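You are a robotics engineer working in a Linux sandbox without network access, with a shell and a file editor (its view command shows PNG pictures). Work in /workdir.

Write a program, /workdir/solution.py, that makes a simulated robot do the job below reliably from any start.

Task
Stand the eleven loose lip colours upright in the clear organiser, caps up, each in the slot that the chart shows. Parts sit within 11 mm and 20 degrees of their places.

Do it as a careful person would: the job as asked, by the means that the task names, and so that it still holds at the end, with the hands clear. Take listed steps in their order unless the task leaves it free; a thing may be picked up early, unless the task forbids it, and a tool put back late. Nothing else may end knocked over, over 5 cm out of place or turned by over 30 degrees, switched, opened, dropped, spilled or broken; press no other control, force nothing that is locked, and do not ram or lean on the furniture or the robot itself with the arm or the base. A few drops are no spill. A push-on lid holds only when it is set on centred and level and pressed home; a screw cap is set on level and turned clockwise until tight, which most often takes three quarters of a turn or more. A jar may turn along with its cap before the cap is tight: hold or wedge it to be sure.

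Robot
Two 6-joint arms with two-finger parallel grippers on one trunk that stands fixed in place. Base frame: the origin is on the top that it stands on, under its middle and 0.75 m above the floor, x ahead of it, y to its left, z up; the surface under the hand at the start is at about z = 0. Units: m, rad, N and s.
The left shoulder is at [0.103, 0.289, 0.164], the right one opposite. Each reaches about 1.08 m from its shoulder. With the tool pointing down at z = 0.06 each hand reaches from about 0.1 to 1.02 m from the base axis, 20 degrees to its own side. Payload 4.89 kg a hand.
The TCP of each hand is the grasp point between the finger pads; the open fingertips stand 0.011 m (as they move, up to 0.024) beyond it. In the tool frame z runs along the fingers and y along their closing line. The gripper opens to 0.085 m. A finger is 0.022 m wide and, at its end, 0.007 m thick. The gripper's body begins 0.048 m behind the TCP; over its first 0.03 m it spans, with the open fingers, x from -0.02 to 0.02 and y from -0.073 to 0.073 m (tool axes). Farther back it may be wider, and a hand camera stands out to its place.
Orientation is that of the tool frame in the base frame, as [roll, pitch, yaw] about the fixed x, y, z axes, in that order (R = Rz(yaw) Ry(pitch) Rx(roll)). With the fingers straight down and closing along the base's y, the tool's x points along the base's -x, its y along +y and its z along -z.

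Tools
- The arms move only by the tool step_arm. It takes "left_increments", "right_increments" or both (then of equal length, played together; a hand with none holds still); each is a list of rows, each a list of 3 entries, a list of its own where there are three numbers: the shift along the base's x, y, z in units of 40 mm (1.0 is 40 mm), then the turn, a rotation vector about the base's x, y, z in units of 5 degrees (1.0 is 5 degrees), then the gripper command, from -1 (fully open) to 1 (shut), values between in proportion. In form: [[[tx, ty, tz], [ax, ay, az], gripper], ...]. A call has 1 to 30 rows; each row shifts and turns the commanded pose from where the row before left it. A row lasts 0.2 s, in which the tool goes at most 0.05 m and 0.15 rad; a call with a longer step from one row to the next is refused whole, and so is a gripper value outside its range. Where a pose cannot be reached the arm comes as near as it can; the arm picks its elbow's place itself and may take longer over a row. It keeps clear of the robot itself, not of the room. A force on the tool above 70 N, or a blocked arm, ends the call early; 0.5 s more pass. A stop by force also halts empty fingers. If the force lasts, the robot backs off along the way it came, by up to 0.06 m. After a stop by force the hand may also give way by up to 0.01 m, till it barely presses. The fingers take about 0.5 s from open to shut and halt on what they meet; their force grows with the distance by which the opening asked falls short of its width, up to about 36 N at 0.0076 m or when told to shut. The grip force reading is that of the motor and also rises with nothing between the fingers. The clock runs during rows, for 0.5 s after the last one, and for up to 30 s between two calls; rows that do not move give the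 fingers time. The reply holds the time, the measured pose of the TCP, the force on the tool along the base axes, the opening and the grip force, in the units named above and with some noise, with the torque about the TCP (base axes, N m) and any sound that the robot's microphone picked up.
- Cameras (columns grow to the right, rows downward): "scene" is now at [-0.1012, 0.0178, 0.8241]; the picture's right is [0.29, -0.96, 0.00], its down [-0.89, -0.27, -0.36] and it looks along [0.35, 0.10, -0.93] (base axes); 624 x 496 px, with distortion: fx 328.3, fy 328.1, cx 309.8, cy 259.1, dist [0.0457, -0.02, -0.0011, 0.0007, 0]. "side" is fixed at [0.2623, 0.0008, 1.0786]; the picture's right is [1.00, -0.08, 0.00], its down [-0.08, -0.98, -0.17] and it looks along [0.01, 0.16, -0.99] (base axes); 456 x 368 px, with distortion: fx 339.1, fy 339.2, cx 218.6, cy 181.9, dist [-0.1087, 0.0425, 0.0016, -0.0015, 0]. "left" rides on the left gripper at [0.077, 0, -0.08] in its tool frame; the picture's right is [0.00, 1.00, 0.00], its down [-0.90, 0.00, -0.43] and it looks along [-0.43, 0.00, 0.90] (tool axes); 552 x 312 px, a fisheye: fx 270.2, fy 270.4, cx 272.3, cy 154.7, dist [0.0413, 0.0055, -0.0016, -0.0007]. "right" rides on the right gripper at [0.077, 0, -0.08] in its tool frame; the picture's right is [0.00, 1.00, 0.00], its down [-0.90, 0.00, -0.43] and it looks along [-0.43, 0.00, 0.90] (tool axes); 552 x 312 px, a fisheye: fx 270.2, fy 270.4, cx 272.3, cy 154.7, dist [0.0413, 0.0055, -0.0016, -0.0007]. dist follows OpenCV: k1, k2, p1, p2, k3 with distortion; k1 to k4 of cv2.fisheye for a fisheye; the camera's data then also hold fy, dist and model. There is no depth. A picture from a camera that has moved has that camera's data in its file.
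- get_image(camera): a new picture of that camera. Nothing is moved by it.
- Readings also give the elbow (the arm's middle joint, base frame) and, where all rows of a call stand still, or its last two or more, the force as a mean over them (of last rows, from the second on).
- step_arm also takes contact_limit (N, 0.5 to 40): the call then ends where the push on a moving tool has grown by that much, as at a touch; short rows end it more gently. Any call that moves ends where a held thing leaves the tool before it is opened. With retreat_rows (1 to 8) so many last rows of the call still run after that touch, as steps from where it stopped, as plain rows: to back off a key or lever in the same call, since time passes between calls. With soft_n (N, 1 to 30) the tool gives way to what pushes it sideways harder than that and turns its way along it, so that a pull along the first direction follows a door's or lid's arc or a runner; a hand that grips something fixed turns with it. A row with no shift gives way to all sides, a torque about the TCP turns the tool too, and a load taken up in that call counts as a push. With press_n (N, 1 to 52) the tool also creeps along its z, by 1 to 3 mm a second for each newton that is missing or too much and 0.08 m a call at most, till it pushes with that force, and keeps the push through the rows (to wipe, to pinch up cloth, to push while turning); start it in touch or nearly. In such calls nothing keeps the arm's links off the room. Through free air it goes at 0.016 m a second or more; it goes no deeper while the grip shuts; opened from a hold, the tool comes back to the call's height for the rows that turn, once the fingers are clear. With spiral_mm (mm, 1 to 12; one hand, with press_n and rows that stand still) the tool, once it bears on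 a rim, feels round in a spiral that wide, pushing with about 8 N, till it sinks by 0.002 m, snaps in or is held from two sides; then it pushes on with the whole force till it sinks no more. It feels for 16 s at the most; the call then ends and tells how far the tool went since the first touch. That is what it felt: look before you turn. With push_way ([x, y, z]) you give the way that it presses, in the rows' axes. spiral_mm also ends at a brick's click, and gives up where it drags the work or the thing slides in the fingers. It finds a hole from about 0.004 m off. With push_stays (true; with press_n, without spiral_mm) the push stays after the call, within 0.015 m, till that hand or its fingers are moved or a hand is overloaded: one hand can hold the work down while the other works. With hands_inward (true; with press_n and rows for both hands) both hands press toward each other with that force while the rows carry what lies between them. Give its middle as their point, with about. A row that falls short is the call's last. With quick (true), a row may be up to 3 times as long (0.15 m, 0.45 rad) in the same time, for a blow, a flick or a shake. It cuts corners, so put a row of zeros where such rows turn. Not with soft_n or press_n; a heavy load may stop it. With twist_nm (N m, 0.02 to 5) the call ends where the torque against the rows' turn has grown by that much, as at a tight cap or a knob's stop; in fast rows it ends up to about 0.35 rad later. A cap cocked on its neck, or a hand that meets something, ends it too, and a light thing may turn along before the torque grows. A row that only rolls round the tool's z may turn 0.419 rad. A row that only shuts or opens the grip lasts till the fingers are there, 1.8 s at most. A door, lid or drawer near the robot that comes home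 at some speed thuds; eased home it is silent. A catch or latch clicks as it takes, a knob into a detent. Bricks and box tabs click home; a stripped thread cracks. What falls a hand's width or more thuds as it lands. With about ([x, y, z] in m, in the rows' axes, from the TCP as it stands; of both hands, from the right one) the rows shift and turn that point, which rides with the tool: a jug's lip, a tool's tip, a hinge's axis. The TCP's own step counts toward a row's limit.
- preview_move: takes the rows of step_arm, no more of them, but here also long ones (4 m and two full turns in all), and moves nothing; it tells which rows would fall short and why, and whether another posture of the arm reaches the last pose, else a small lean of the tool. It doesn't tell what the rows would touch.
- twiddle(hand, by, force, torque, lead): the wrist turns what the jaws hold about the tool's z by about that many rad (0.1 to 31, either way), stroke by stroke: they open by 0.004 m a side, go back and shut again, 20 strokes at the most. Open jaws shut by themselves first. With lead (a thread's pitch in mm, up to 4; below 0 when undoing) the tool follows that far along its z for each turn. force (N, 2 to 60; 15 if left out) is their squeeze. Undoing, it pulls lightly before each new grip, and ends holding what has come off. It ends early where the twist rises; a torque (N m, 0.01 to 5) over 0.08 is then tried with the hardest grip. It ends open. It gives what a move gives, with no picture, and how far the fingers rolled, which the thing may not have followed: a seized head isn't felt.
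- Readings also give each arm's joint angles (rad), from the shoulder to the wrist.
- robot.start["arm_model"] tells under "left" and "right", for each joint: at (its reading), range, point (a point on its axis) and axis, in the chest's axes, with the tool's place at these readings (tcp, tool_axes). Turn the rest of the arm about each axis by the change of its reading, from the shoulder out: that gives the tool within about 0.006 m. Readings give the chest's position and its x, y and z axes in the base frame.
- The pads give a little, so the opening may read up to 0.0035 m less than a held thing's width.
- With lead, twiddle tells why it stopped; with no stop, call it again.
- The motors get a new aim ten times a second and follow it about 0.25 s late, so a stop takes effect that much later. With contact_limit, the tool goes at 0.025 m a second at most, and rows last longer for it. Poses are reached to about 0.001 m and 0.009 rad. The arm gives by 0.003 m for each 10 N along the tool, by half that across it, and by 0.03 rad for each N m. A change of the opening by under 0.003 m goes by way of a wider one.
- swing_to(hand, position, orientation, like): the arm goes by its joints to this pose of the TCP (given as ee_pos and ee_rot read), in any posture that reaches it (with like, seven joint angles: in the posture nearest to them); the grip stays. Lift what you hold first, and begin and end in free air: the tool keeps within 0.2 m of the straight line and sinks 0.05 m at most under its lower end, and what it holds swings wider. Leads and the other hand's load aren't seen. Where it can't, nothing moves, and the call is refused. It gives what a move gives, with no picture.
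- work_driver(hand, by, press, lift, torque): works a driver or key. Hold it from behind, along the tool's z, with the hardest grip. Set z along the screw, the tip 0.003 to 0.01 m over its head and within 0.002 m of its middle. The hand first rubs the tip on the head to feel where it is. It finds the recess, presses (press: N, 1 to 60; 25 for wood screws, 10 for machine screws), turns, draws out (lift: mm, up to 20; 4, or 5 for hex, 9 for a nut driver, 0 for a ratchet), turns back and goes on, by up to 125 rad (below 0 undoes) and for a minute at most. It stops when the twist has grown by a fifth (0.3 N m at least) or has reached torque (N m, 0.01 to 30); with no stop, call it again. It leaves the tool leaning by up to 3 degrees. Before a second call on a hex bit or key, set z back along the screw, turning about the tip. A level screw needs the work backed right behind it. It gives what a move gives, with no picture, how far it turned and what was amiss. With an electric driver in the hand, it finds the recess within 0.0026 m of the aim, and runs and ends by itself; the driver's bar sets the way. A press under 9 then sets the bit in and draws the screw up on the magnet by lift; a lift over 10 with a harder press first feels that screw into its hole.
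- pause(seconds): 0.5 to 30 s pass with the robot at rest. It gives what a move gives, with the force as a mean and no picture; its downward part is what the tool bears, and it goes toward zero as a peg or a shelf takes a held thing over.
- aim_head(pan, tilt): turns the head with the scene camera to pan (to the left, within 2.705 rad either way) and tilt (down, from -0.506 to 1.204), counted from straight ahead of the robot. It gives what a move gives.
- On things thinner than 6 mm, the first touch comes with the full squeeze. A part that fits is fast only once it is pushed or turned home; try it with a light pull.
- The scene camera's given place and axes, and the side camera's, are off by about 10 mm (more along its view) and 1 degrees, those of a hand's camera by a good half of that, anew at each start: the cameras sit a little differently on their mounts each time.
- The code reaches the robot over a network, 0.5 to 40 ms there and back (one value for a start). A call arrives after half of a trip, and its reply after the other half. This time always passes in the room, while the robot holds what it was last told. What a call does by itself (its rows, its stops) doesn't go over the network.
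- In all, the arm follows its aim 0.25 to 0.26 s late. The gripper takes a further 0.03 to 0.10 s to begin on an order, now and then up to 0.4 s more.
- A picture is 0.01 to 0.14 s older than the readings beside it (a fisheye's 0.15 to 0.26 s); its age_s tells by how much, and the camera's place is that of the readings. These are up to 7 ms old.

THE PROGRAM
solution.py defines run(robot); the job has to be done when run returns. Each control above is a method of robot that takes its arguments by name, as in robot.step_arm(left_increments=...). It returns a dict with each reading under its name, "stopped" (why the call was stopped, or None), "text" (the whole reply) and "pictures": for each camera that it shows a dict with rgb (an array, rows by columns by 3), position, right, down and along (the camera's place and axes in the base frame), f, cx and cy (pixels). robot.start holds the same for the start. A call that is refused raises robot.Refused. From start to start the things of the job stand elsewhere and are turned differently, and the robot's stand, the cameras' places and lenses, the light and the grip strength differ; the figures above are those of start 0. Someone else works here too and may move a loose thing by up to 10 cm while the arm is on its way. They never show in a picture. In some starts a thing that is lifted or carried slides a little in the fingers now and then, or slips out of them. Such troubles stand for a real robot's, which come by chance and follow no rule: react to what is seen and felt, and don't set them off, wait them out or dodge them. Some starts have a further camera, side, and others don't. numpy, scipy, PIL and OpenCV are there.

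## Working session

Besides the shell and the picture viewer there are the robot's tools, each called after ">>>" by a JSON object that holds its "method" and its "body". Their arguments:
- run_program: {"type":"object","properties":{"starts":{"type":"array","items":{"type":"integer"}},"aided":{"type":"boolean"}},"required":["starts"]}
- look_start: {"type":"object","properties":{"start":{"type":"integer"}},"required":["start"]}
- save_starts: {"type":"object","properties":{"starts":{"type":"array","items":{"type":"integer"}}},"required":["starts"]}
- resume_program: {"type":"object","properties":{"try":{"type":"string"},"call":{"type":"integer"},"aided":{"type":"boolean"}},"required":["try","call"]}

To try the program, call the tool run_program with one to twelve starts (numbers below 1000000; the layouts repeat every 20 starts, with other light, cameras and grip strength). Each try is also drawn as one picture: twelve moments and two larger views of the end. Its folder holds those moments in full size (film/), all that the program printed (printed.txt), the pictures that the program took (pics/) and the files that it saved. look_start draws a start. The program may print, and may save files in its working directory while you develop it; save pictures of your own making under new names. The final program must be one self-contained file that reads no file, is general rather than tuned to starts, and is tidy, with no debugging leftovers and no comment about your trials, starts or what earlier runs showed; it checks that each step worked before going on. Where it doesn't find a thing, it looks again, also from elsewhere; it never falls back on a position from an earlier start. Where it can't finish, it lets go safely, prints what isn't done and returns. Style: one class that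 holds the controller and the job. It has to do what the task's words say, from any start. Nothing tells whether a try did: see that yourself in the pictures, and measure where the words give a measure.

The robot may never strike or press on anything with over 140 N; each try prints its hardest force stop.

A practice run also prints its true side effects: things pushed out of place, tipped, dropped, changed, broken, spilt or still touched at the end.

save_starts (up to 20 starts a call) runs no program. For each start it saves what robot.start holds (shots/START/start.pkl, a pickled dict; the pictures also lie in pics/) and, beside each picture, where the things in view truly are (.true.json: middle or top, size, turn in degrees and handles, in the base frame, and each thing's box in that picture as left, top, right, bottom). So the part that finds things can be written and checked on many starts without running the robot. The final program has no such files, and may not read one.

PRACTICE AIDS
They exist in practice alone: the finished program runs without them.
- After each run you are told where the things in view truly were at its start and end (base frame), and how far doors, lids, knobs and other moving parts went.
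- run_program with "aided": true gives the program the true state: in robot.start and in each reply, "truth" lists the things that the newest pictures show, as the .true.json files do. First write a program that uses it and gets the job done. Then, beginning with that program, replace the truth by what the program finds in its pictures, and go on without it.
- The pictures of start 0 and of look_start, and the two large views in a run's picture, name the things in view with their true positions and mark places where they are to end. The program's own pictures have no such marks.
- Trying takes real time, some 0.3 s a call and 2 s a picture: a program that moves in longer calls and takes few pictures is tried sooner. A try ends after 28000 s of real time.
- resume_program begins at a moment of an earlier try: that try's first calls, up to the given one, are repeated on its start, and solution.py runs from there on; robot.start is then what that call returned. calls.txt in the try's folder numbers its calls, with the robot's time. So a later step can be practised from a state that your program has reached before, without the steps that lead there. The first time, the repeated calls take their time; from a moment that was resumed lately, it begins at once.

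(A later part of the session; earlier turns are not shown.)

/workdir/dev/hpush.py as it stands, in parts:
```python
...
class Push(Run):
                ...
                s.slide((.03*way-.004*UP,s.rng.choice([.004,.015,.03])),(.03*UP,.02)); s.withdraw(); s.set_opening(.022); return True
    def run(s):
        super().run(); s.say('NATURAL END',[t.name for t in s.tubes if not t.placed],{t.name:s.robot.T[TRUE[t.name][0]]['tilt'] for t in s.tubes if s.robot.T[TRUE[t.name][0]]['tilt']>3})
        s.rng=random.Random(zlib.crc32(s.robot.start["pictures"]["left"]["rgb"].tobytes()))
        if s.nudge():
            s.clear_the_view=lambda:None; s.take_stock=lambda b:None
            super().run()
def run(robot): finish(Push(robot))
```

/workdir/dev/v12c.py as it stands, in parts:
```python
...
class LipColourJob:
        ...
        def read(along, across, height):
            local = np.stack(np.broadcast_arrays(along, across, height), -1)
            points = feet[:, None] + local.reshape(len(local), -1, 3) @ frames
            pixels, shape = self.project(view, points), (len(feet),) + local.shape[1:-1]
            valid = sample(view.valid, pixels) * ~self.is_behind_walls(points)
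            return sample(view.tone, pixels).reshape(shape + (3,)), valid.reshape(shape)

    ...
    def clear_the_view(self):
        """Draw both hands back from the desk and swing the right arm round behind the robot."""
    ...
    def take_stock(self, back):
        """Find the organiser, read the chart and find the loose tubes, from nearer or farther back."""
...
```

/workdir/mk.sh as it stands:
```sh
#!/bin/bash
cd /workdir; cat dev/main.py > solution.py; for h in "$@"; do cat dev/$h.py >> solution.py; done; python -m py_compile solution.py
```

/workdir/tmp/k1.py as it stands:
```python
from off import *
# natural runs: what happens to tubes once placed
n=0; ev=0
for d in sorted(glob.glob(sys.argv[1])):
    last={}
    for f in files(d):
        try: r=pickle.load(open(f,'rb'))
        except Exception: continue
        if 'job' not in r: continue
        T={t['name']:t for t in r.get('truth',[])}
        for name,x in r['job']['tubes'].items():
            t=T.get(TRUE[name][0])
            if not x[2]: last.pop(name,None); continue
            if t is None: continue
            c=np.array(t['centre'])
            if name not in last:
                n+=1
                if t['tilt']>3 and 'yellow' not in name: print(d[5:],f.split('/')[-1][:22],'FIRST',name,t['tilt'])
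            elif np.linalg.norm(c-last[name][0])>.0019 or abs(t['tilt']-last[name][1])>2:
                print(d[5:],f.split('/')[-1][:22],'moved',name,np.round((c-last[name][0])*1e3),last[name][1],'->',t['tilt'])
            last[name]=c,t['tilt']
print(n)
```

>>> {"method": "run_program", "body": {"starts": [152,154,149,45,50,56,1,19], "aided": true}}

```text
start 152: the program ran to its end; ended at 683 s after 520 calls; force stops 0; side effects: none; picture: runs/039_start152/film.png
truly, at the start (base frame, m): slim nude lip gloss middle [0.269, -0.112, 0.007], turned -90.0 degrees; coral lip gloss middle [0.24, -0.209, 0.007], turned -94.0 degrees; spare mauve lip gloss middle [0.254, 0.072, 0.008], turned -92.0 degrees; rose lip gloss middle [0.242, 0.154, 0.007], turned -99.0 degrees; grey lip gloss middle [0.285, 0.024, 0.008], turned -100.0 degrees; lilac lip gloss middle [0.238, -0.252, 0.008], turned -78.0 degrees; black lipstick middle [0.281, -0.024, 0.014], turned -29.0 degrees; blush pink lip gloss middle [0.245, -0.148, 0.009], turned -90.0 degrees; yellow lip gloss middle [0.222, 0.224, 0.011], turned -76.0 degrees; spare cherry lip gloss middle [0.255, -0.071, 0.008], turned -85.0 degrees; red and white lipstick middle [0.315, 0.201, 0.015], turned 179.0 degrees; grey-blue click pen button middle [0.598, 0.327, 0.168], slid to -0.0 (shut 0.0, open 0.005); white and lime pen button middle [0.614, 0.313, 0.166], slid to -0.0 (shut 0.0, open 0.005); mint pen cap middle [0.566, 0.321, 0.13], turned -59.0 degrees; gold pen cap middle [0.618, 0.296, 0.148], turned -59.0 degrees; short black pen cap middle [0.581, 0.325, 0.123], turned -58.0 degrees
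truly, at the end (base frame, m): slim nude lip gloss middle [0.373, -0.05, 0.05], turned 70.0 degrees; coral lip gloss middle [0.374, -0.077, 0.042], turned 92.0 degrees; spare mauve lip gloss middle [0.374, -0.101, 0.045], turned 129.0 degrees; rose lip gloss middle [0.377, -0.129, 0.043], turned 145.0 degrees; grey lip gloss middle [0.375, -0.154, 0.03], turned 129.0 degrees; lilac lip gloss middle [0.378, -0.179, 0.044], turned 135.0 degrees; black lipstick middle [0.348, -0.05, 0.017], turned -93.0 degrees; blush pink lip gloss middle [0.349, -0.075, 0.033], turned 25.0 degrees; yellow lip gloss middle [0.349, -0.103, 0.032], turned 76.0 degrees; spare cherry lip gloss middle [0.322, -0.166, 0.023], turned 120.0 degrees; red and white lipstick middle [0.351, -0.18, 0.018], turned 129.0 degrees; rose lip gloss wand middle [0.377, -0.129, 0.066], turned 145.0 degrees; lilac lip gloss wand middle [0.378, -0.179, 0.067], turned 135.0 degrees; grey lip gloss wand middle [0.375, -0.154, 0.064], turned 129.0 degrees; pink pearl lip gloss wand middle [0.402, -0.155, 0.077], turned -90.0 degrees; black-capped terracotta lip gloss wand middle [0.402, -0.131, 0.078], turned -90.0 degrees
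truly, parts that move: grey-blue click pen button slides from 0 (shut) to 5 (open) mm: -0 at the start, -0 to -0 on the way, -0 at the end; white and lime pen button slides from 0 (shut) to 5 (open) mm: -0 at the start, -0 to -0 on the way, -0 at the end
le.dump({k:v for k,v in s.__dict__.items() if k not in('robot','readings')},open('state_%d.pk'%s.robot.n,'wb'))
    ~~~~~~~~~~~^^^^^^^^^^^^^^^^^^^^^^^^^^^^^^^^^^^^^^^^^^^^^^^^^^^^^^^^^^^^^^^^^^^^^^^^^^^^^^^^^^^^^^^^^^^^^^^^^^^^^^^^
AttributeError: Can't get local object 'Push.run.<locals>.<lambda>'

All eleven stand in their slots.
troubles 1 clock 683.2 real 859

start 154: the program ran to its end; ended at 751 s after 582 calls; force stops 0; side effects: none; picture: runs/039_start154/film.png
truly, at the start (base frame, m): slim nude lip gloss middle [0.19, -0.171, 0.007], turned -93.0 degrees; coral lip gloss middle [0.22, -0.251, 0.007], turned -89.0 degrees; spare mauve lip gloss middle [0.182, 0.037, 0.008], turned -84.0 degrees; rose lip gloss middle [0.181, 0.11, 0.007], turned -88.0 degrees; grey lip gloss middle [0.219, -0.008, 0.008], turned -82.0 degrees; lilac lip gloss middle [0.173, -0.322, 0.008], turned -107.0 degrees; black lipstick middle [0.258, -0.053, 0.014], turned 77.0 degrees; blush pink lip gloss middle [0.178, -0.209, 0.009], turned -95.0 degrees; yellow lip gloss middle [0.171, 0.182, 0.011], turned -84.0 degrees; spare cherry lip gloss middle [0.218, -0.116, 0.008], turned -88.0 degrees; red and white lipstick middle [0.27, 0.097, 0.015], turned -16.0 degrees; pink rosette lip gloss wand middle [0.377, -0.174, 0.102], turned -90.0 degrees; dark teal lip gloss wand middle [0.377, -0.147, 0.103], turned -90.0 degrees; plum lip gloss wand middle [0.377, -0.122, 0.103], turned -90.0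 degrees; grey-blue click pen button middle [0.548, 0.277, 0.168], slid to -0.0 (shut 0.0, open 0.005); white and lime pen button middle [0.564, 0.263, 0.166], slid to -0.0 (shut 0.0, open 0.005)
truly, at the end (base frame, m): slim nude lip gloss middle [0.324, -0.097, 0.05], turned 68.0 degrees; coral lip gloss middle [0.325, -0.125, 0.042], turned 89.0 degrees; spare mauve lip gloss middle [0.323, -0.152, 0.045], turned 126.0 degrees; rose lip gloss middle [0.325, -0.178, 0.043], turned 138.0 degrees; grey lip gloss middle [0.325, -0.203, 0.03], turned 126.0 degrees; lilac lip gloss middle [0.327, -0.23, 0.044], turned 8.0 degrees; black lipstick middle [0.299, -0.101, 0.017], turned 27.0 degrees; blush pink lip gloss middle [0.301, -0.126, 0.033], turned 20.0 degrees; yellow lip gloss middle [0.299, -0.154, 0.032], turned 61.0 degrees; spare cherry lip gloss middle [0.272, -0.198, 0.023], turned 79.0 degrees; red and white lipstick middle [0.301, -0.232, 0.018], turned 1.0 degrees; rose lip gloss wand middle [0.325, -0.178, 0.066], turned 138.0 degrees; lilac lip gloss wand middle [0.327, -0.23, 0.067], turned 8.0 degrees; grey lip gloss wand middle [0.325, -0.203, 0.064], turned 126.0 degrees; pink pearl lip gloss wand middle [0.352, -0.206, 0.077], turned -90.0 degrees; spare mauve lip gloss wand middle [0.323, -0.152, 0.069], turned 126.0 degrees
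truly, parts that move: grey-blue click pen button slides from 0 (shut) to 5 (open) mm: -0 at the start, -0 to -0 on the way, -0 at the end; white and lime pen button slides from 0 (shut) to 5 (open) mm: -0 at the start, -0 to -0 on the way, -0 at the end; red and white lipstick sleeve turns from 0 (shut) to 300 (open) degrees: 0 at the start, 0 to 0 on the way, 0 at the end
le.dump({k:v for k,v in s.__dict__.items() if k not in('robot','readings')},open('state_%d.pk'%s.robot.n,'wb'))
    ~~~~~~~~~~~^^^^^^^^^^^^^^^^^^^^^^^^^^^^^^^^^^^^^^^^^^^^^^^^^^^^^^^^^^^^^^^^^^^^^^^^^^^^^^^^^^^^^^^^^^^^^^^^^^^^^^^^
AttributeError: Can't get local object 'Push.run.<locals>.<lambda>'

All eleven stand in their slots.
troubles 4 clock 751.3 real 1019

start 149: the program ran to its end; ended at 713 s after 553 calls; force stops 0; side effects: none; picture: runs/039_start149/film.png
truly, at the start (base frame, m): slim nude lip gloss middle [0.237, -0.17, 0.007], turned -92.0 degrees; coral lip gloss middle [0.228, -0.266, 0.007], turned -79.0 degrees; spare mauve lip gloss middle [0.226, 0.036, 0.008], turned -93.0 degrees; rose lip gloss middle [0.232, 0.111, 0.007], turned -90.0 degrees; grey lip gloss middle [0.249, -0.024, 0.008], turned -98.0 degrees; lilac lip gloss middle [0.248, -0.326, 0.008], turned -88.0 degrees; black lipstick middle [0.27, -0.068, 0.014], turned 134.0 degrees; blush pink lip gloss middle [0.287, -0.217, 0.009], turned -79.0 degrees; yellow lip gloss middle [0.22, 0.164, 0.011], turned -91.0 degrees; spare cherry lip gloss middle [0.259, -0.13, 0.008], turned -101.0 degrees; red and white lipstick middle [0.326, 0.151, 0.015], turned 48.0 degrees; pink rosette lip gloss wand middle [0.427, -0.174, 0.102], turned -90.0 degrees; brick-red lip gloss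 wand middle [0.428, -0.23, 0.095], turned -90.0 degrees; dark teal lip gloss wand middle [0.427, -0.147, 0.103], turned -90.0 degrees; lilac highlighter pen cap middle [0.57, 0.215, 0.123], turned -58.0 degrees; white and lime pen button middle [0.614, 0.263, 0.166], slid to -0.0 (shut 0.0, open 0.005)
truly, at the end (base frame, m): slim nude lip gloss middle [0.374, -0.1, 0.05], turned 71.0 degrees; coral lip gloss middle [0.372, -0.124, 0.042], turned 130.0 degrees; spare mauve lip gloss middle [0.376, -0.152, 0.045], turned 132.0 degrees; rose lip gloss middle [0.376, -0.178, 0.043], turned 133.0 degrees; grey lip gloss middle [0.374, -0.204, 0.03], turned 130.0 degrees; lilac lip gloss middle [0.377, -0.23, 0.044], turned 135.0 degrees; black lipstick middle [0.348, -0.101, 0.017], turned 84.0 degrees; blush pink lip gloss middle [0.349, -0.126, 0.033], turned 18.0 degrees; yellow lip gloss middle [0.348, -0.153, 0.032], turned 77.0 degrees; spare cherry lip gloss middle [0.318, -0.192, 0.022], turned 57.0 degrees; red and white lipstick middle [0.351, -0.23, 0.018], turned 13.0 degrees; rose lip gloss wand middle [0.376, -0.178, 0.066], turned 133.0 degrees; lilac lip gloss wand middle [0.377, -0.23, 0.067], turned 135.0 degrees; grey lip gloss wand middle [0.374, -0.204, 0.064], turned 130.0 degrees; black-capped terracotta lip gloss wand middle [0.401, -0.182, 0.078], turned -90.0 degrees; pink pearl lip gloss wand middle [0.402, -0.206, 0.077], turned -90.0 degrees
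truly, parts that move: white and lime pen button slides from 0 (shut) to 5 (open) mm: -0 at the start, -0 to -0 on the way, -0 at the end; grey-blue click pen button slides from 0 (shut) to 5 (open) mm: -0 at the start, -0 to -0 on the way, -0 at the end
le.dump({k:v for k,v in s.__dict__.items() if k not in('robot','readings')},open('state_%d.pk'%s.robot.n,'wb'))
    ~~~~~~~~~~~^^^^^^^^^^^^^^^^^^^^^^^^^^^^^^^^^^^^^^^^^^^^^^^^^^^^^^^^^^^^^^^^^^^^^^^^^^^^^^^^^^^^^^^^^^^^^^^^^^^^^^^^
AttributeError: Can't get local object 'Push.run.<locals>.<lambda>'

All eleven stand in their slots.
troubles 2 clock 712.5 real 939

start 45: the program ran to its end; ended at 676 s after 514 calls; force stops 0; side effects: none; picture: runs/039_start45/film.png
truly, at the start (base frame, m): slim nude lip gloss middle [0.274, -0.166, 0.007], turned -107.0 degrees; coral lip gloss middle [0.266, -0.256, 0.007], turned -75.0 degrees; spare mauve lip gloss middle [0.251, 0.034, 0.008], turned -85.0 degrees; rose lip gloss middle [0.246, 0.109, 0.007], turned -112.0 degrees; grey lip gloss middle [0.233, -0.032, 0.008], turned -106.0 degrees; lilac lip gloss middle [0.258, -0.313, 0.008], turned -91.0 degrees; black lipstick middle [0.302, -0.057, 0.014], turned 52.0 degrees; blush pink lip gloss middle [0.28, -0.215, 0.009], turned -89.0 degrees; yellow lip gloss middle [0.216, 0.186, 0.011], turned -83.0 degrees; spare cherry lip gloss middle [0.26, -0.114, 0.008], turned -92.0 degrees; red and white lipstick middle [0.349, 0.171, 0.015], turned -46.0 degrees; brick-red lip gloss wand middle [0.428, -0.23, 0.095], turned -90.0 degrees; pink rosette lip gloss wand middle [0.427, -0.174, 0.102], turned -90.0 degrees; dove-topped lip gloss wand middle [0.428, -0.204, 0.093], turned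 -90.0 degrees; white and lime pen button middle [0.614, 0.263, 0.166], slid to -0.0 (shut 0.0, open 0.005); dark teal lip gloss wand middle [0.427, -0.147, 0.103], turned -90.0 degrees
truly, at the end (base frame, m): slim nude lip gloss middle [0.374, -0.102, 0.05], turned 71.0 degrees; coral lip gloss middle [0.375, -0.126, 0.042], turned 91.0 degrees; spare mauve lip gloss middle [0.375, -0.152, 0.045], turned 130.0 degrees; rose lip gloss middle [0.375, -0.179, 0.043], turned 136.0 degrees; grey lip gloss middle [0.375, -0.204, 0.03], turned 125.0 degrees; lilac lip gloss middle [0.376, -0.231, 0.044], turned 135.0 degrees; black lipstick middle [0.35, -0.099, 0.017], turned -13.0 degrees; blush pink lip gloss middle [0.349, -0.125, 0.033], turned 20.0 degrees; yellow lip gloss middle [0.348, -0.152, 0.032], turned 69.0 degrees; spare cherry lip gloss middle [0.32, -0.191, 0.022], turned 55.0 degrees; red and white lipstick middle [0.349, -0.229, 0.018], turned -81.0 degrees; rose lip gloss wand middle [0.375, -0.179, 0.066], turned 136.0 degrees; lilac lip gloss wand middle [0.376, -0.231, 0.067], turned 135.0 degrees; grey lip gloss wand middle [0.375, -0.204, 0.064], turned 125.0 degrees; pink pearl lip gloss wand middle [0.402, -0.205, 0.077], turned -90.0 degrees; black-capped terracotta lip gloss wand middle [0.402, -0.181, 0.078], turned -90.0 degrees
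truly, parts that move: white and lime pen button slides from 0 (shut) to 5 (open) mm: -0 at the start, -0 to -0 on the way, -0 at the end
le.dump({k:v for k,v in s.__dict__.items() if k not in('robot','readings')},open('state_%d.pk'%s.robot.n,'wb'))
    ~~~~~~~~~~~^^^^^^^^^^^^^^^^^^^^^^^^^^^^^^^^^^^^^^^^^^^^^^^^^^^^^^^^^^^^^^^^^^^^^^^^^^^^^^^^^^^^^^^^^^^^^^^^^^^^^^^^
AttributeError: Can't get local object 'Push.run.<locals>.<lambda>'

All eleven stand in their slots.
troubles 1 clock 676.2 real 850

start 50: the program ran to its end; ended at 693 s after 528 calls; force stops 0; side effects: none; picture: runs/039_start50/film.png
truly, at the start (base frame, m): slim nude lip gloss middle [0.252, -0.116, 0.007], turned -93.0 degrees; coral lip gloss middle [0.241, -0.199, 0.007], turned -92.0 degrees; spare mauve lip gloss middle [0.23, 0.071, 0.008], turned -98.0 degrees; rose lip gloss middle [0.229, 0.171, 0.007], turned -96.0 degrees; grey lip gloss middle [0.23, 0.014, 0.008], turned -97.0 degrees; lilac lip gloss middle [0.253, -0.26, 0.008], turned -88.0 degrees; black lipstick middle [0.296, 0.004, 0.014], turned -28.0 degrees; blush pink lip gloss middle [0.239, -0.154, 0.009], turned -84.0 degrees; yellow lip gloss middle [0.224, 0.228, 0.011], turned -74.0 degrees; spare cherry lip gloss middle [0.283, -0.072, 0.008], turned -91.0 degrees; red and white lipstick middle [0.408, 0.26, 0.015], turned -170.0 degrees; grey-blue click pen button middle [0.598, 0.327, 0.168], slid to -0.0 (shut 0.0, open 0.005); mint pen cap middle [0.566, 0.321, 0.13], turned -59.0 degrees; green-capped pen cap middle [0.552, 0.292, 0.123], turned -59.0 degrees; grey-capped pen cap middle [0.556, 0.276, 0.119], turned -59.0 degrees; white and lime pen button middle [0.614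, 0.313, 0.166], slid to -0.0 (shut 0.0, open 0.005)
truly, at the end (base frame, m): slim nude lip gloss middle [0.374, -0.049, 0.05], turned 69.0 degrees; coral lip gloss middle [0.375, -0.076, 0.042], turned 91.0 degrees; spare mauve lip gloss middle [0.375, -0.102, 0.045], turned 120.0 degrees; rose lip gloss middle [0.374, -0.128, 0.043], turned 114.0 degrees; grey lip gloss middle [0.375, -0.154, 0.03], turned 130.0 degrees; lilac lip gloss middle [0.376, -0.177, 0.044], turned 113.0 degrees; black lipstick middle [0.347, -0.049, 0.017], turned -88.0 degrees; blush pink lip gloss middle [0.351, -0.074, 0.033], turned 25.0 degrees; yellow lip gloss middle [0.348, -0.103, 0.032], turned 71.0 degrees; spare cherry lip gloss middle [0.319, -0.14, 0.022], turned 55.0 degrees; red and white lipstick middle [0.349, -0.18, 0.018], turned 139.0 degrees; rose lip gloss wand middle [0.374, -0.128, 0.066], turned 114.0 degrees; lilac lip gloss wand middle [0.376, -0.177, 0.067], turned 113.0 degrees; grey lip gloss wand middle [0.375, -0.154, 0.064], turned 130.0 degrees; pink pearl lip gloss wand middle [0.401, -0.155, 0.077], turned -90.0 degrees; black-capped terracotta lip gloss wand middle [0.401, -0.131, 0.078], turned -90.0 degrees
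truly, parts that move: grey-blue click pen button slides from 0 (shut) to 5 (open) mm: -0 at the start, -0 to -0 on the way, -0 at the end; white and lime pen button slides from 0 (shut) to 5 (open) mm: -0 at the start, -0 to -0 on the way, -0 at the end
le.dump({k:v for k,v in s.__dict__.items() if k not in('robot','readings')},open('state_%d.pk'%s.robot.n,'wb'))
    ~~~~~~~~~~~^^^^^^^^^^^^^^^^^^^^^^^^^^^^^^^^^^^^^^^^^^^^^^^^^^^^^^^^^^^^^^^^^^^^^^^^^^^^^^^^^^^^^^^^^^^^^^^^^^^^^^^^
AttributeError: Can't get local object 'Push.run.<locals>.<lambda>'

All eleven stand in their slots.
troubles 2 clock 692.6 real 909

start 56: the program ran to its end; ended at 692 s after 534 calls; force stops 0; side effects: none; picture: runs/039_start56/film.png
truly, at the start (base frame, m): slim nude lip gloss middle [0.258, -0.124, 0.007], turned -96.0 degrees; coral lip gloss middle [0.28, -0.221, 0.007], turned -95.0 degrees; spare mauve lip gloss middle [0.243, 0.082, 0.008], turned -77.0 degrees; rose lip gloss middle [0.245, 0.172, 0.007], turned -90.0 degrees; grey lip gloss middle [0.236, 0.021, 0.008], turned -84.0 degrees; lilac lip gloss middle [0.272, -0.26, 0.008], turned -86.0 degrees; black lipstick middle [0.285, -0.027, 0.014], turned 107.0 degrees; blush pink lip gloss middle [0.276, -0.18, 0.009], turned -99.0 degrees; yellow lip gloss middle [0.242, 0.21, 0.011], turned -91.0 degrees; spare cherry lip gloss middle [0.271, -0.067, 0.008], turned -95.0 degrees; red and white lipstick middle [0.363, 0.251, 0.015], turned 66.0 degrees; brick-red lip gloss wand middle [0.428, -0.18, 0.095], turned -90.0 degrees; pink rosette lip gloss wand middle [0.427, -0.124, 0.102], turned -90.0 degrees; dark teal lip gloss wand middle [0.427, -0.097, 0.103], turned -90.0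 degrees; dove-topped lip gloss wand middle [0.428, -0.154, 0.093], turned -90.0 degrees; plum lip gloss wand middle [0.427, -0.072, 0.103], turned -90.0 degrees
truly, at the end (base frame, m): slim nude lip gloss middle [0.374, -0.051, 0.05], turned 71.0 degrees; coral lip gloss middle [0.374, -0.076, 0.042], turned 91.0 degrees; spare mauve lip gloss middle [0.375, -0.104, 0.045], turned 127.0 degrees; rose lip gloss middle [0.375, -0.129, 0.043], turned 169.0 degrees; grey lip gloss middle [0.376, -0.155, 0.03], turned 127.0 degrees; lilac lip gloss middle [0.378, -0.181, 0.044], turned 133.0 degrees; black lipstick middle [0.348, -0.049, 0.017], turned 42.0 degrees; blush pink lip gloss middle [0.349, -0.076, 0.033], turned 26.0 degrees; yellow lip gloss middle [0.348, -0.102, 0.032], turned 68.0 degrees; spare cherry lip gloss middle [0.315, -0.143, 0.021], turned 51.0 degrees; red and white lipstick middle [0.349, -0.18, 0.018], turned 1.0 degrees; rose lip gloss wand middle [0.375, -0.129, 0.066], turned 169.0 degrees; lilac lip gloss wand middle [0.378, -0.181, 0.067], turned 133.0 degrees; grey lip gloss wand middle [0.376, -0.155, 0.064], turned 127.0 degrees; spare mauve lip gloss wand middle [0.375, -0.104, 0.069], turned 127.0 degrees; pink pearl lip gloss wand middle [0.402, -0.155, 0.077], turned -90.0 degrees
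truly, parts that move: grey-blue click pen button slides from 0 (shut) to 5 (open) mm: -0 at the start, -0 to -0 on the way, -0 at the end; white and lime pen button slides from 0 (shut) to 5 (open) mm: -0 at the start, -0 to -0 on the way, -0 at the end
le.dump({k:v for k,v in s.__dict__.items() if k not in('robot','readings')},open('state_%d.pk'%s.robot.n,'wb'))
    ~~~~~~~~~~~^^^^^^^^^^^^^^^^^^^^^^^^^^^^^^^^^^^^^^^^^^^^^^^^^^^^^^^^^^^^^^^^^^^^^^^^^^^^^^^^^^^^^^^^^^^^^^^^^^^^^^^^
AttributeError: Can't get local object 'Push.run.<locals>.<lambda>'

All eleven stand in their slots.
troubles 2 clock 692.1 real 915

start 1: the program ran to its end; ended at 753 s after 565 calls; force stops 0; side effects: none; picture: runs/039_start1/film.png
truly, at the start (base frame, m): slim nude lip gloss middle [0.222, -0.071, 0.007], turned -90.0 degrees; coral lip gloss middle [0.205, -0.154, 0.007], turned -89.0 degrees; spare mauve lip gloss middle [0.219, 0.124, 0.008], turned -85.0 degrees; rose lip gloss middle [0.186, 0.223, 0.007], turned -106.0 degrees; grey lip gloss middle [0.265, 0.084, 0.008], turned -92.0 degrees; lilac lip gloss middle [0.225, -0.202, 0.008], turned -95.0 degrees; black lipstick middle [0.169, 0.028, 0.014], turned 179.0 degrees; blush pink lip gloss middle [0.232, -0.114, 0.009], turned -92.0 degrees; yellow lip gloss middle [0.173, 0.282, 0.011], turned -82.0 degrees; spare cherry lip gloss middle [0.192, -0.027, 0.008], turned -94.0 degrees; red and white lipstick middle [0.296, 0.16, 0.015], turned -29.0 degrees; grey-blue click pen button middle [0.548, 0.376, 0.168], slid to -0.0 (shut 0.0, open 0.005); white and lime pen button middle [0.564, 0.363, 0.166], slid to -0.0 (shut 0.0, open 0.005); mint pen cap middle [0.516, 0.371, 0.13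], turned -59.0 degrees; green-capped pen cap middle [0.502, 0.342, 0.123], turned -59.0 degrees; grey-capped pen cap middle [0.507, 0.326, 0.119], turned -59.0 degrees
truly, at the end (base frame, m): slim nude lip gloss middle [0.324, 0.0, 0.05], turned 69.0 degrees; coral lip gloss middle [0.325, -0.027, 0.042], turned 90.0 degrees; spare mauve lip gloss middle [0.323, -0.051, 0.045], turned 129.0 degrees; rose lip gloss middle [0.326, -0.081, 0.043], turned 68.0 degrees; grey lip gloss middle [0.324, -0.105, 0.03], turned 131.0 degrees; lilac lip gloss middle [0.326, -0.131, 0.044], turned 136.0 degrees; black lipstick middle [0.299, 0.0, 0.017], turned 129.0 degrees; blush pink lip gloss middle [0.296, -0.026, 0.033], turned 25.0 degrees; yellow lip gloss middle [0.299, -0.052, 0.032], turned 79.0 degrees; spare cherry lip gloss middle [0.27, -0.113, 0.022], turned 111.0 degrees; red and white lipstick middle [0.299, -0.131, 0.018], turned -35.0 degrees; rose lip gloss wand middle [0.326, -0.081, 0.066], turned 68.0 degrees; lilac lip gloss wand middle [0.326, -0.131, 0.067], turned 136.0 degrees; grey lip gloss wand middle [0.324, -0.105, 0.064], turned 131.0 degrees; spare mauve lip gloss wand middle [0.323, -0.051, 0.069], turned 129.0 degrees; black-capped terracotta lip gloss wand middle [0.352, -0.082, 0.078], turned -90.0 degrees
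truly, parts that move: grey-blue click pen button slides from 0 (shut) to 5 (open) mm: -0 at the start, -0 to -0 on the way, -0 at the end; white and lime pen button slides from 0 (shut) to 5 (open) mm: -0 at the start, -0 to -0 on the way, -0 at the end
le.dump({k:v for k,v in s.__dict__.items() if k not in('robot','readings')},open('state_%d.pk'%s.robot.n,'wb'))
    ~~~~~~~~~~~^^^^^^^^^^^^^^^^^^^^^^^^^^^^^^^^^^^^^^^^^^^^^^^^^^^^^^^^^^^^^^^^^^^^^^^^^^^^^^^^^^^^^^^^^^^^^^^^^^^^^^^^
AttributeError: Can't get local object 'Push.run.<locals>.<lambda>'

All eleven stand in their slots.
troubles 3 clock 753.4 real 934

start 19: the program ran to its end; ended at 750 s after 590 calls; force stops 0; side effects: none; picture: runs/039_start19/film.png
truly, at the start (base frame, m): slim nude lip gloss middle [0.25, -0.162, 0.007], turned -96.0 degrees; coral lip gloss middle [0.276, -0.269, 0.007], turned -93.0 degrees; spare mauve lip gloss middle [0.254, 0.026, 0.008], turned -91.0 degrees; rose lip gloss middle [0.226, 0.107, 0.007], turned -78.0 degrees; grey lip gloss middle [0.271, -0.024, 0.008], turned -90.0 degrees; lilac lip gloss middle [0.269, -0.308, 0.008], turned -81.0 degrees; black lipstick middle [0.242, -0.06, 0.014], turned -70.0 degrees; blush pink lip gloss middle [0.229, -0.212, 0.009], turned -87.0 degrees; yellow lip gloss middle [0.237, 0.161, 0.011], turned -100.0 degrees; spare cherry lip gloss middle [0.265, -0.118, 0.008], turned -87.0 degrees; red and white lipstick middle [0.317, 0.186, 0.015], turned 30.0 degrees; grey-blue click pen button middle [0.598, 0.277, 0.168], slid to -0.0 (shut 0.0, open 0.005); white and lime pen button middle [0.614, 0.263, 0.166], slid to -0.0 (shut 0.0, open 0.005); gold pen cap middle [0.618, 0.246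, 0.148], turned -59.0 degrees; lilac highlighter pen cap middle [0.57, 0.215, 0.123], turned -58.0 degrees; black gel pen cap middle [0.615, 0.23, 0.138], turned -59.0 degrees
truly, at the end (base frame, m): slim nude lip gloss middle [0.374, -0.101, 0.05], turned 71.0 degrees; coral lip gloss middle [0.373, -0.126, 0.042], turned 91.0 degrees; spare mauve lip gloss middle [0.375, -0.153, 0.045], turned 129.0 degrees; rose lip gloss middle [0.374, -0.179, 0.043], turned 133.0 degrees; grey lip gloss middle [0.376, -0.205, 0.03], turned 124.0 degrees; lilac lip gloss middle [0.376, -0.228, 0.044], turned 137.0 degrees; black lipstick middle [0.348, -0.098, 0.017], turned -120.0 degrees; blush pink lip gloss middle [0.349, -0.124, 0.033], turned 21.0 degrees; yellow lip gloss middle [0.348, -0.153, 0.032], turned 76.0 degrees; spare cherry lip gloss middle [0.32, -0.192, 0.022], turned 57.0 degrees; red and white lipstick middle [0.35, -0.229, 0.018], turned -19.0 degrees; rose lip gloss wand middle [0.374, -0.179, 0.066], turned 133.0 degrees; lilac lip gloss wand middle [0.376, -0.228, 0.067], turned 137.0 degrees; grey lip gloss wand middle [0.376, -0.205, 0.064], turned 124.0 degrees; pink pearl lip gloss wand middle [0.402, -0.205, 0.077], turned -90.0 degrees; black-capped terracotta lip gloss wand middle [0.401, -0.181, 0.078], turned -90.0 degrees
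truly, parts that move: grey-blue click pen button slides from 0 (shut) to 5 (open) mm: -0 at the start, -0 to -0 on the way, -0 at the end; white and lime pen button slides from 0 (shut) to 5 (open) mm: -0 at the start, -0 to -0 on the way, -0 at the end
le.dump({k:v for k,v in s.__dict__.items() if k not in('robot','readings')},open('state_%d.pk'%s.robot.n,'wb'))
    ~~~~~~~~~~~^^^^^^^^^^^^^^^^^^^^^^^^^^^^^^^^^^^^^^^^^^^^^^^^^^^^^^^^^^^^^^^^^^^^^^^^^^^^^^^^^^^^^^^^^^^^^^^^^^^^^^^^
AttributeError: Can't get local object 'Push.run.<locals>.<lambda>'

All eleven stand in their slots.
troubles 5 clock 750.3 real 952
```

```bash
cd /workdir && for d in runs/039*; do echo "== $d: $(grep '  placed' $d/log.txt | awk '{printf "%s ",$5}')"; grep -h "TROUBLE the\|MISSED\|ORGANISER\|NATURAL\|EMPTY\|  REV\|MAKE ROOM\|  found\|  lean\|no route" $d/log.txt | cut -c1-150; python tmp/k1.py $d | grep -v cherry | cut -c1-150; done; for n in red blac yell pale cora mauv rose grey nude lila cher; do echo -n "$n: "; for d in runs/039*; do awk -v n=$n '/inspect/{on=index($5,n)==1} on&&/  hold true/{sub(/.*\] t/,"t"); gsub(/err |,/,""); printf "%s; ",$0}' $d/log.txt; done; echo; done; for n in yell pale blac cora mauv rose grey lila; do echo -n "$n yaw: "; for d in runs/039*; do awk -v n=$n '/inspect/{on=index($5,n)==1} on&&/  lowered/{printf "%d ",$8}' $d/log.txt; done; echo; done
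```

```text
== runs/039_start1: yellow pale black coral mauve rose grey lilac red cherry nude 
  57   92.0  149 TROUBLE the red and white lipstick has swung in the fingers
 143  211.7  283    no route [0.123, 0.066, 0.117, -40.0, 45.0]
 288  411.9  488 TROUBLE the rose gloss left the fingers
 292  415.5  492   found rose gloss  true [-22, 290, 7] t90 err [1.0, -0.5, -0.5]
 532  721.5  895 NATURAL END [] {}
 565  753.4  930   EMPTY cherry gloss
 565  753.4  934   lean cherry gloss 0.031 37 true 104
 565  753.4  934   REV cherry gloss off true [-16, -48, 22] t104 err [-24.9, -10.5, -7.1]
11
== runs/039_start149: red yellow pale black coral mauve rose grey nude lilac cherry 
 226  302.1  401 TROUBLE the coral gloss left the fingers
 230  306.7  406   found coral gloss  true [20, 174, 8] t90 err [-3.0, -0.5, -1.0]
 520  682.1  902 NATURAL END [] {}
 553  712.5  936   EMPTY cherry gloss
 553  712.5  939   lean cherry gloss 0.015 37 true 103
 553  712.5  939   REV cherry gloss off true [-18, -27, 22] t103 err [-20.9, 13.2, -6.7]
039_start149 022_yellow_<genexpr>.p moved red and white lipstick [ 0. -2.  0.] 0 -> 0
11
== runs/039_start152: red yellow pale black coral mauve rose grey nude lilac cherry 
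 487  651.7  812 NATURAL END [] {}
 520  683.2  855   EMPTY cherry gloss
 520  683.2  858   lean mauve gloss 0.025 6 true 0
 520  683.2  858   lean cherry gloss 0.058 37 true 104
 520  683.2  859   REV cherry gloss off true [-14, -51, 23] t104 err [10.1, 5.1, 11.2]
11
== runs/039_start154: yellow pale black coral mauve rose grey lilac red cherry nude 
  58   90.0  154 TROUBLE the red and white lipstick has slid in the fingers
 189  264.9  365 TROUBLE the coral gloss left the fingers
 194  270.6  370   found coral gloss  true [-68, -84, 7] t90 err [-0.4, -1.3, 0.0]
 364  492.5  667    no route [0.162, -0.319, 0.052, -16.194, 0.0]
 389  525.9  717 TROUBLE the lilac gloss left the fingers
 393  530.0  723   found lilac gloss  true [11, 299, 8] t89 err [-0.5, -1.1, 1.0]
 549  719.1  972 NATURAL END [] {}
 582  751.3 1015   EMPTY cherry gloss
 582  751.3 1019   lean cherry gloss 0.044 37 true 104
 582  751.3 1019   REV cherry gloss off true [-15, -33, 23] t104 err [-25.6, 4.7, -7.6]
11
== runs/039_start19: red yellow pale black coral mauve rose grey nude lilac cherry 
 126  174.1  245 TROUBLE the pale pink gloss left the fingers
 130  177.5  249   found pale pink gloss  true [-102, -54, 9] t90 err [1.1, -0.3, 0.0]
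 390  515.6  665 TROUBLE the nude gloss left the fingers
 394  519.9  671   found nude gloss  true [28, 176, 7] t90 err [-0.1, -1.4, -0.5]
 470  619.7  793 TROUBLE the cherry gloss left the fingers
 475  626.0  800   found cherry gloss  true [-73, 41, 8] t90 err [0.1, -1.8, -0.5]
 503  660.4  842 TROUBLE the cherry gloss left the fingers
 507  664.4  848   found cherry gloss  true [21, 194, 8] t90 err [2.2, -0.7, -0.5]
 557  719.1  909 NATURAL END [] {}
 590  750.3  948   EMPTY cherry gloss
 590  750.3  952   lean cherry gloss 0.032 39 true 103
 590  750.3  952   REV cherry gloss off true [-16, -26, 22] t103 err [-21.3, 13.0, -6.7]
11
== runs/039_start45: red yellow pale black coral mauve rose grey nude lilac cherry 
 481  643.8  801 NATURAL END [] {}
 514  676.2  847   EMPTY cherry gloss
 514  676.2  850   lean cherry gloss 0.034 37 true 103
 514  676.2  850   REV cherry gloss off true [-16, -26, 22] t103 err [-21.7, 15.3, -6.8]
11
== runs/039_start50: red yellow pale black coral mauve rose grey nude lilac cherry 
 402  547.9  720 TROUBLE the lilac gloss left the fingers
 406  552.7  725   found lilac gloss  true [55, 183, 8] t89 err [0.6, -1.7, 1.0]
 495  661.4  865 NATURAL END [] {}
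 528  692.6  905   EMPTY cherry gloss
 528  692.6  909   lean cherry gloss -0.004 30 true 103
 528  692.6  909   REV cherry gloss off true [-17, -25, 22] t103 err [-20.8, 14.6, -6.5]
11
== runs/039_start56: red yellow pale black coral mauve rose grey nude lilac cherry 
 285  386.8  481 TROUBLE the rose gloss left the fingers
 289  391.1  486   found rose gloss  true [30, 208, 7] t90 err [0.8, -0.1, -0.5]
 499  655.5  864   lean mauve gloss 0.025 4 true 0
 501  659.9  868 NATURAL END [] {}
 534  692.1  911   EMPTY cherry gloss
 534  692.1  915   lean cherry gloss 0.015 37 true 102
 534  692.1  915   REV cherry gloss off true [-21, -28, 21] t102 err [-21.1, 16.6, -6.4]
11
red: t1 [-0.1 -1.5 -0.7]; t1 [-0.1 0.9 1.3]; t2 [-0.8 -1.9 -0.3]; t1 [-0.4 -1.0 -0.1]; t2 [0.6 -0.2 10.2]; t2 [-0.0 0.9 0.8]; t1 [0.5 -1.0 -0.4]; t1 [-1.3 -0.1 -0.5]; t0 [0.8 0.3 -0.2]; t0 [-0.6 -0.7 -0.6]; 
blac: t0 [-0.6 0.6 0.5]; t1 [1.5 -0.4 -0.3]; t0 [0.3 -0.9 0.0]; t0 [0.4 0.4 0.1]; t0 [-0.1 -1.5 0.2]; t0 [-0.2 -0.6 0.3]; t1 [0.8 -1.3 0.2]; t1 [1.0 -0.3 -0.2]; 
yell: t0 [-0.3 -0.4 -0.4]; t1 [-0.2 0.9 -0.3]; t2 [0.4 0.6 -0.0]; t1 [0.3 0.4 -1.2]; t1 [-0.0 0.8 -0.8]; t1 [0.7 0.9 -0.8]; t1 [0.3 0.6 0.1]; t0 [0.1 0.3 -0.2]; 
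pale: t2 [1.6 0.1 -2.0]; t1 [-0.6 -0.5 -1.2]; t1 [-1.1 -0.2 -1.5]; t2 [-1.2 -0.2 -1.9]; t2 [-0.7 -0.0 -2.0]; t0 [0.2 0.0 -1.6]; t2 [-1.2 -0.3 -1.4]; t0 [0.2 0.2 -1.0]; 
cora: t0 [0.9 0.2 -0.2]; t1 [1.4 -0.2 -1.7]; t1 [0.4 0.9 -0.3]; t0 [0.3 -0.0 -1.3]; t0 [-0.0 -0.2 -0.8]; t0 [0.0 0.2 -0.8]; t0 [0.5 0.4 0.6]; t1 [0.1 0.4 -0.4]; 
mauv: t1 [0.2 -0.1 -1.2]; t1 [-0.1 0.6 -0.8]; t1 [0.4 -0.3 -0.8]; t1 [0.9 -1.1 -1.5]; t0 [-0.3 -0.4 -2.5]; t0 [-0.5 0.1 -1.3]; t1 [-0.6 0.7 -0.4]; t1 [-0.2 0.6 -1.6]; 
rose: t2 [-0.9 0.9 -0.9]; t0 [0.3 -0.1 -0.3]; t1 [-0.9 0.7 -1.5]; t0 [1.1 -0.3 -1.3]; t0 [0.3 -0.7 -1.1]; t1 [-0.1 0.6 -0.3]; t0 [0.7 -0.2 -0.3]; t0 [-0.0 0.1 -0.3]; 
grey: t0 [-0.2 -0.4 -1.1]; t1 [-0.6 -0.5 -0.2]; t0 [-0.4 0.2 -1.3]; t2 [1.3 -1.6 -1.4]; t0 [-0.0 -0.5 -0.8]; t0 [0.0 0.4 -0.6]; t0 [-0.8 -0.9 0.3]; t1 [-1.2 1.4 -0.9]; 
nude: t0 [0.7 0.5 -0.7]; t0 [-0.4 0.5 0.0]; t0 [-0.2 -0.0 -0.6]; t1 [0.0 -0.7 -0.8]; t0 [0.4 -0.1 -1.2]; t1 [0.9 2.1 -1.0]; t0 [-0.1 -0.6 -0.1]; t1 [-0.2 0.8 -0.1]; 
lila: t1 [-0.5 -0.1 -0.2]; t1 [-0.7 -0.4 -1.3]; t1 [-1.4 0.1 -0.3]; t1 [0.1 -0.7 -0.9]; t2 [0.3 -1.3 -1.2]; t2 [-1.6 -0.3 -1.3]; t2 [0.6 -1.8 -0.8]; t3 [-1.3 0.9 0.1]; 
cher: t1 [0.4 1.5 -1.9]; t1 [-0.1 0.5 -1.2]; t0 [-0.6 -0.8 -1.5]; t1 [-0.4 -0.7 -1.7]; t0 [0.2 -0.1 -2.0]; t1 [0.6 0.7 -0.5]; t0 [0.2 0.4 -1.1]; t1 [0.4 0.3 -0.7]; 
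yell yaw: -10 -15 -15 -29 -15 -20 -20 -20 
pale yaw: -65 -64 -64 -69 -64 -70 -64 -70 
blac yaw: -80 -79 -79 -80 -79 -80 -74 -80 
cora yaw: 0 0 0 0 0 0 0 0 
mauv yaw: 39 40 40 34 39 39 29 35 
rose yaw: 44 45 45 44 45 44 44 45 
grey yaw: 40 39 39 35 34 34 39 34 
lila yaw: 45 44 44 44 44 44 44 44 
```

```bash
cd /workdir && python - <<'EOF'
s=open('dev/hpush.py').read()
s=s.replace("            s.clear_the_view=lambda:None; s.take_stock=lambda b:None\n","")
s=s.replace("    def run(s):","    def clear_the_view(s): s.chart is None and super().clear_the_view()\n    def take_stock(s,b): s.tubes[0].seat_rooms is None and super().take_stock(b)\n    def run(s):")
open('dev/hpush.py','w').write(s)
EOF
./mk.sh hbase hrun hpush
```

```text
(no output)
```

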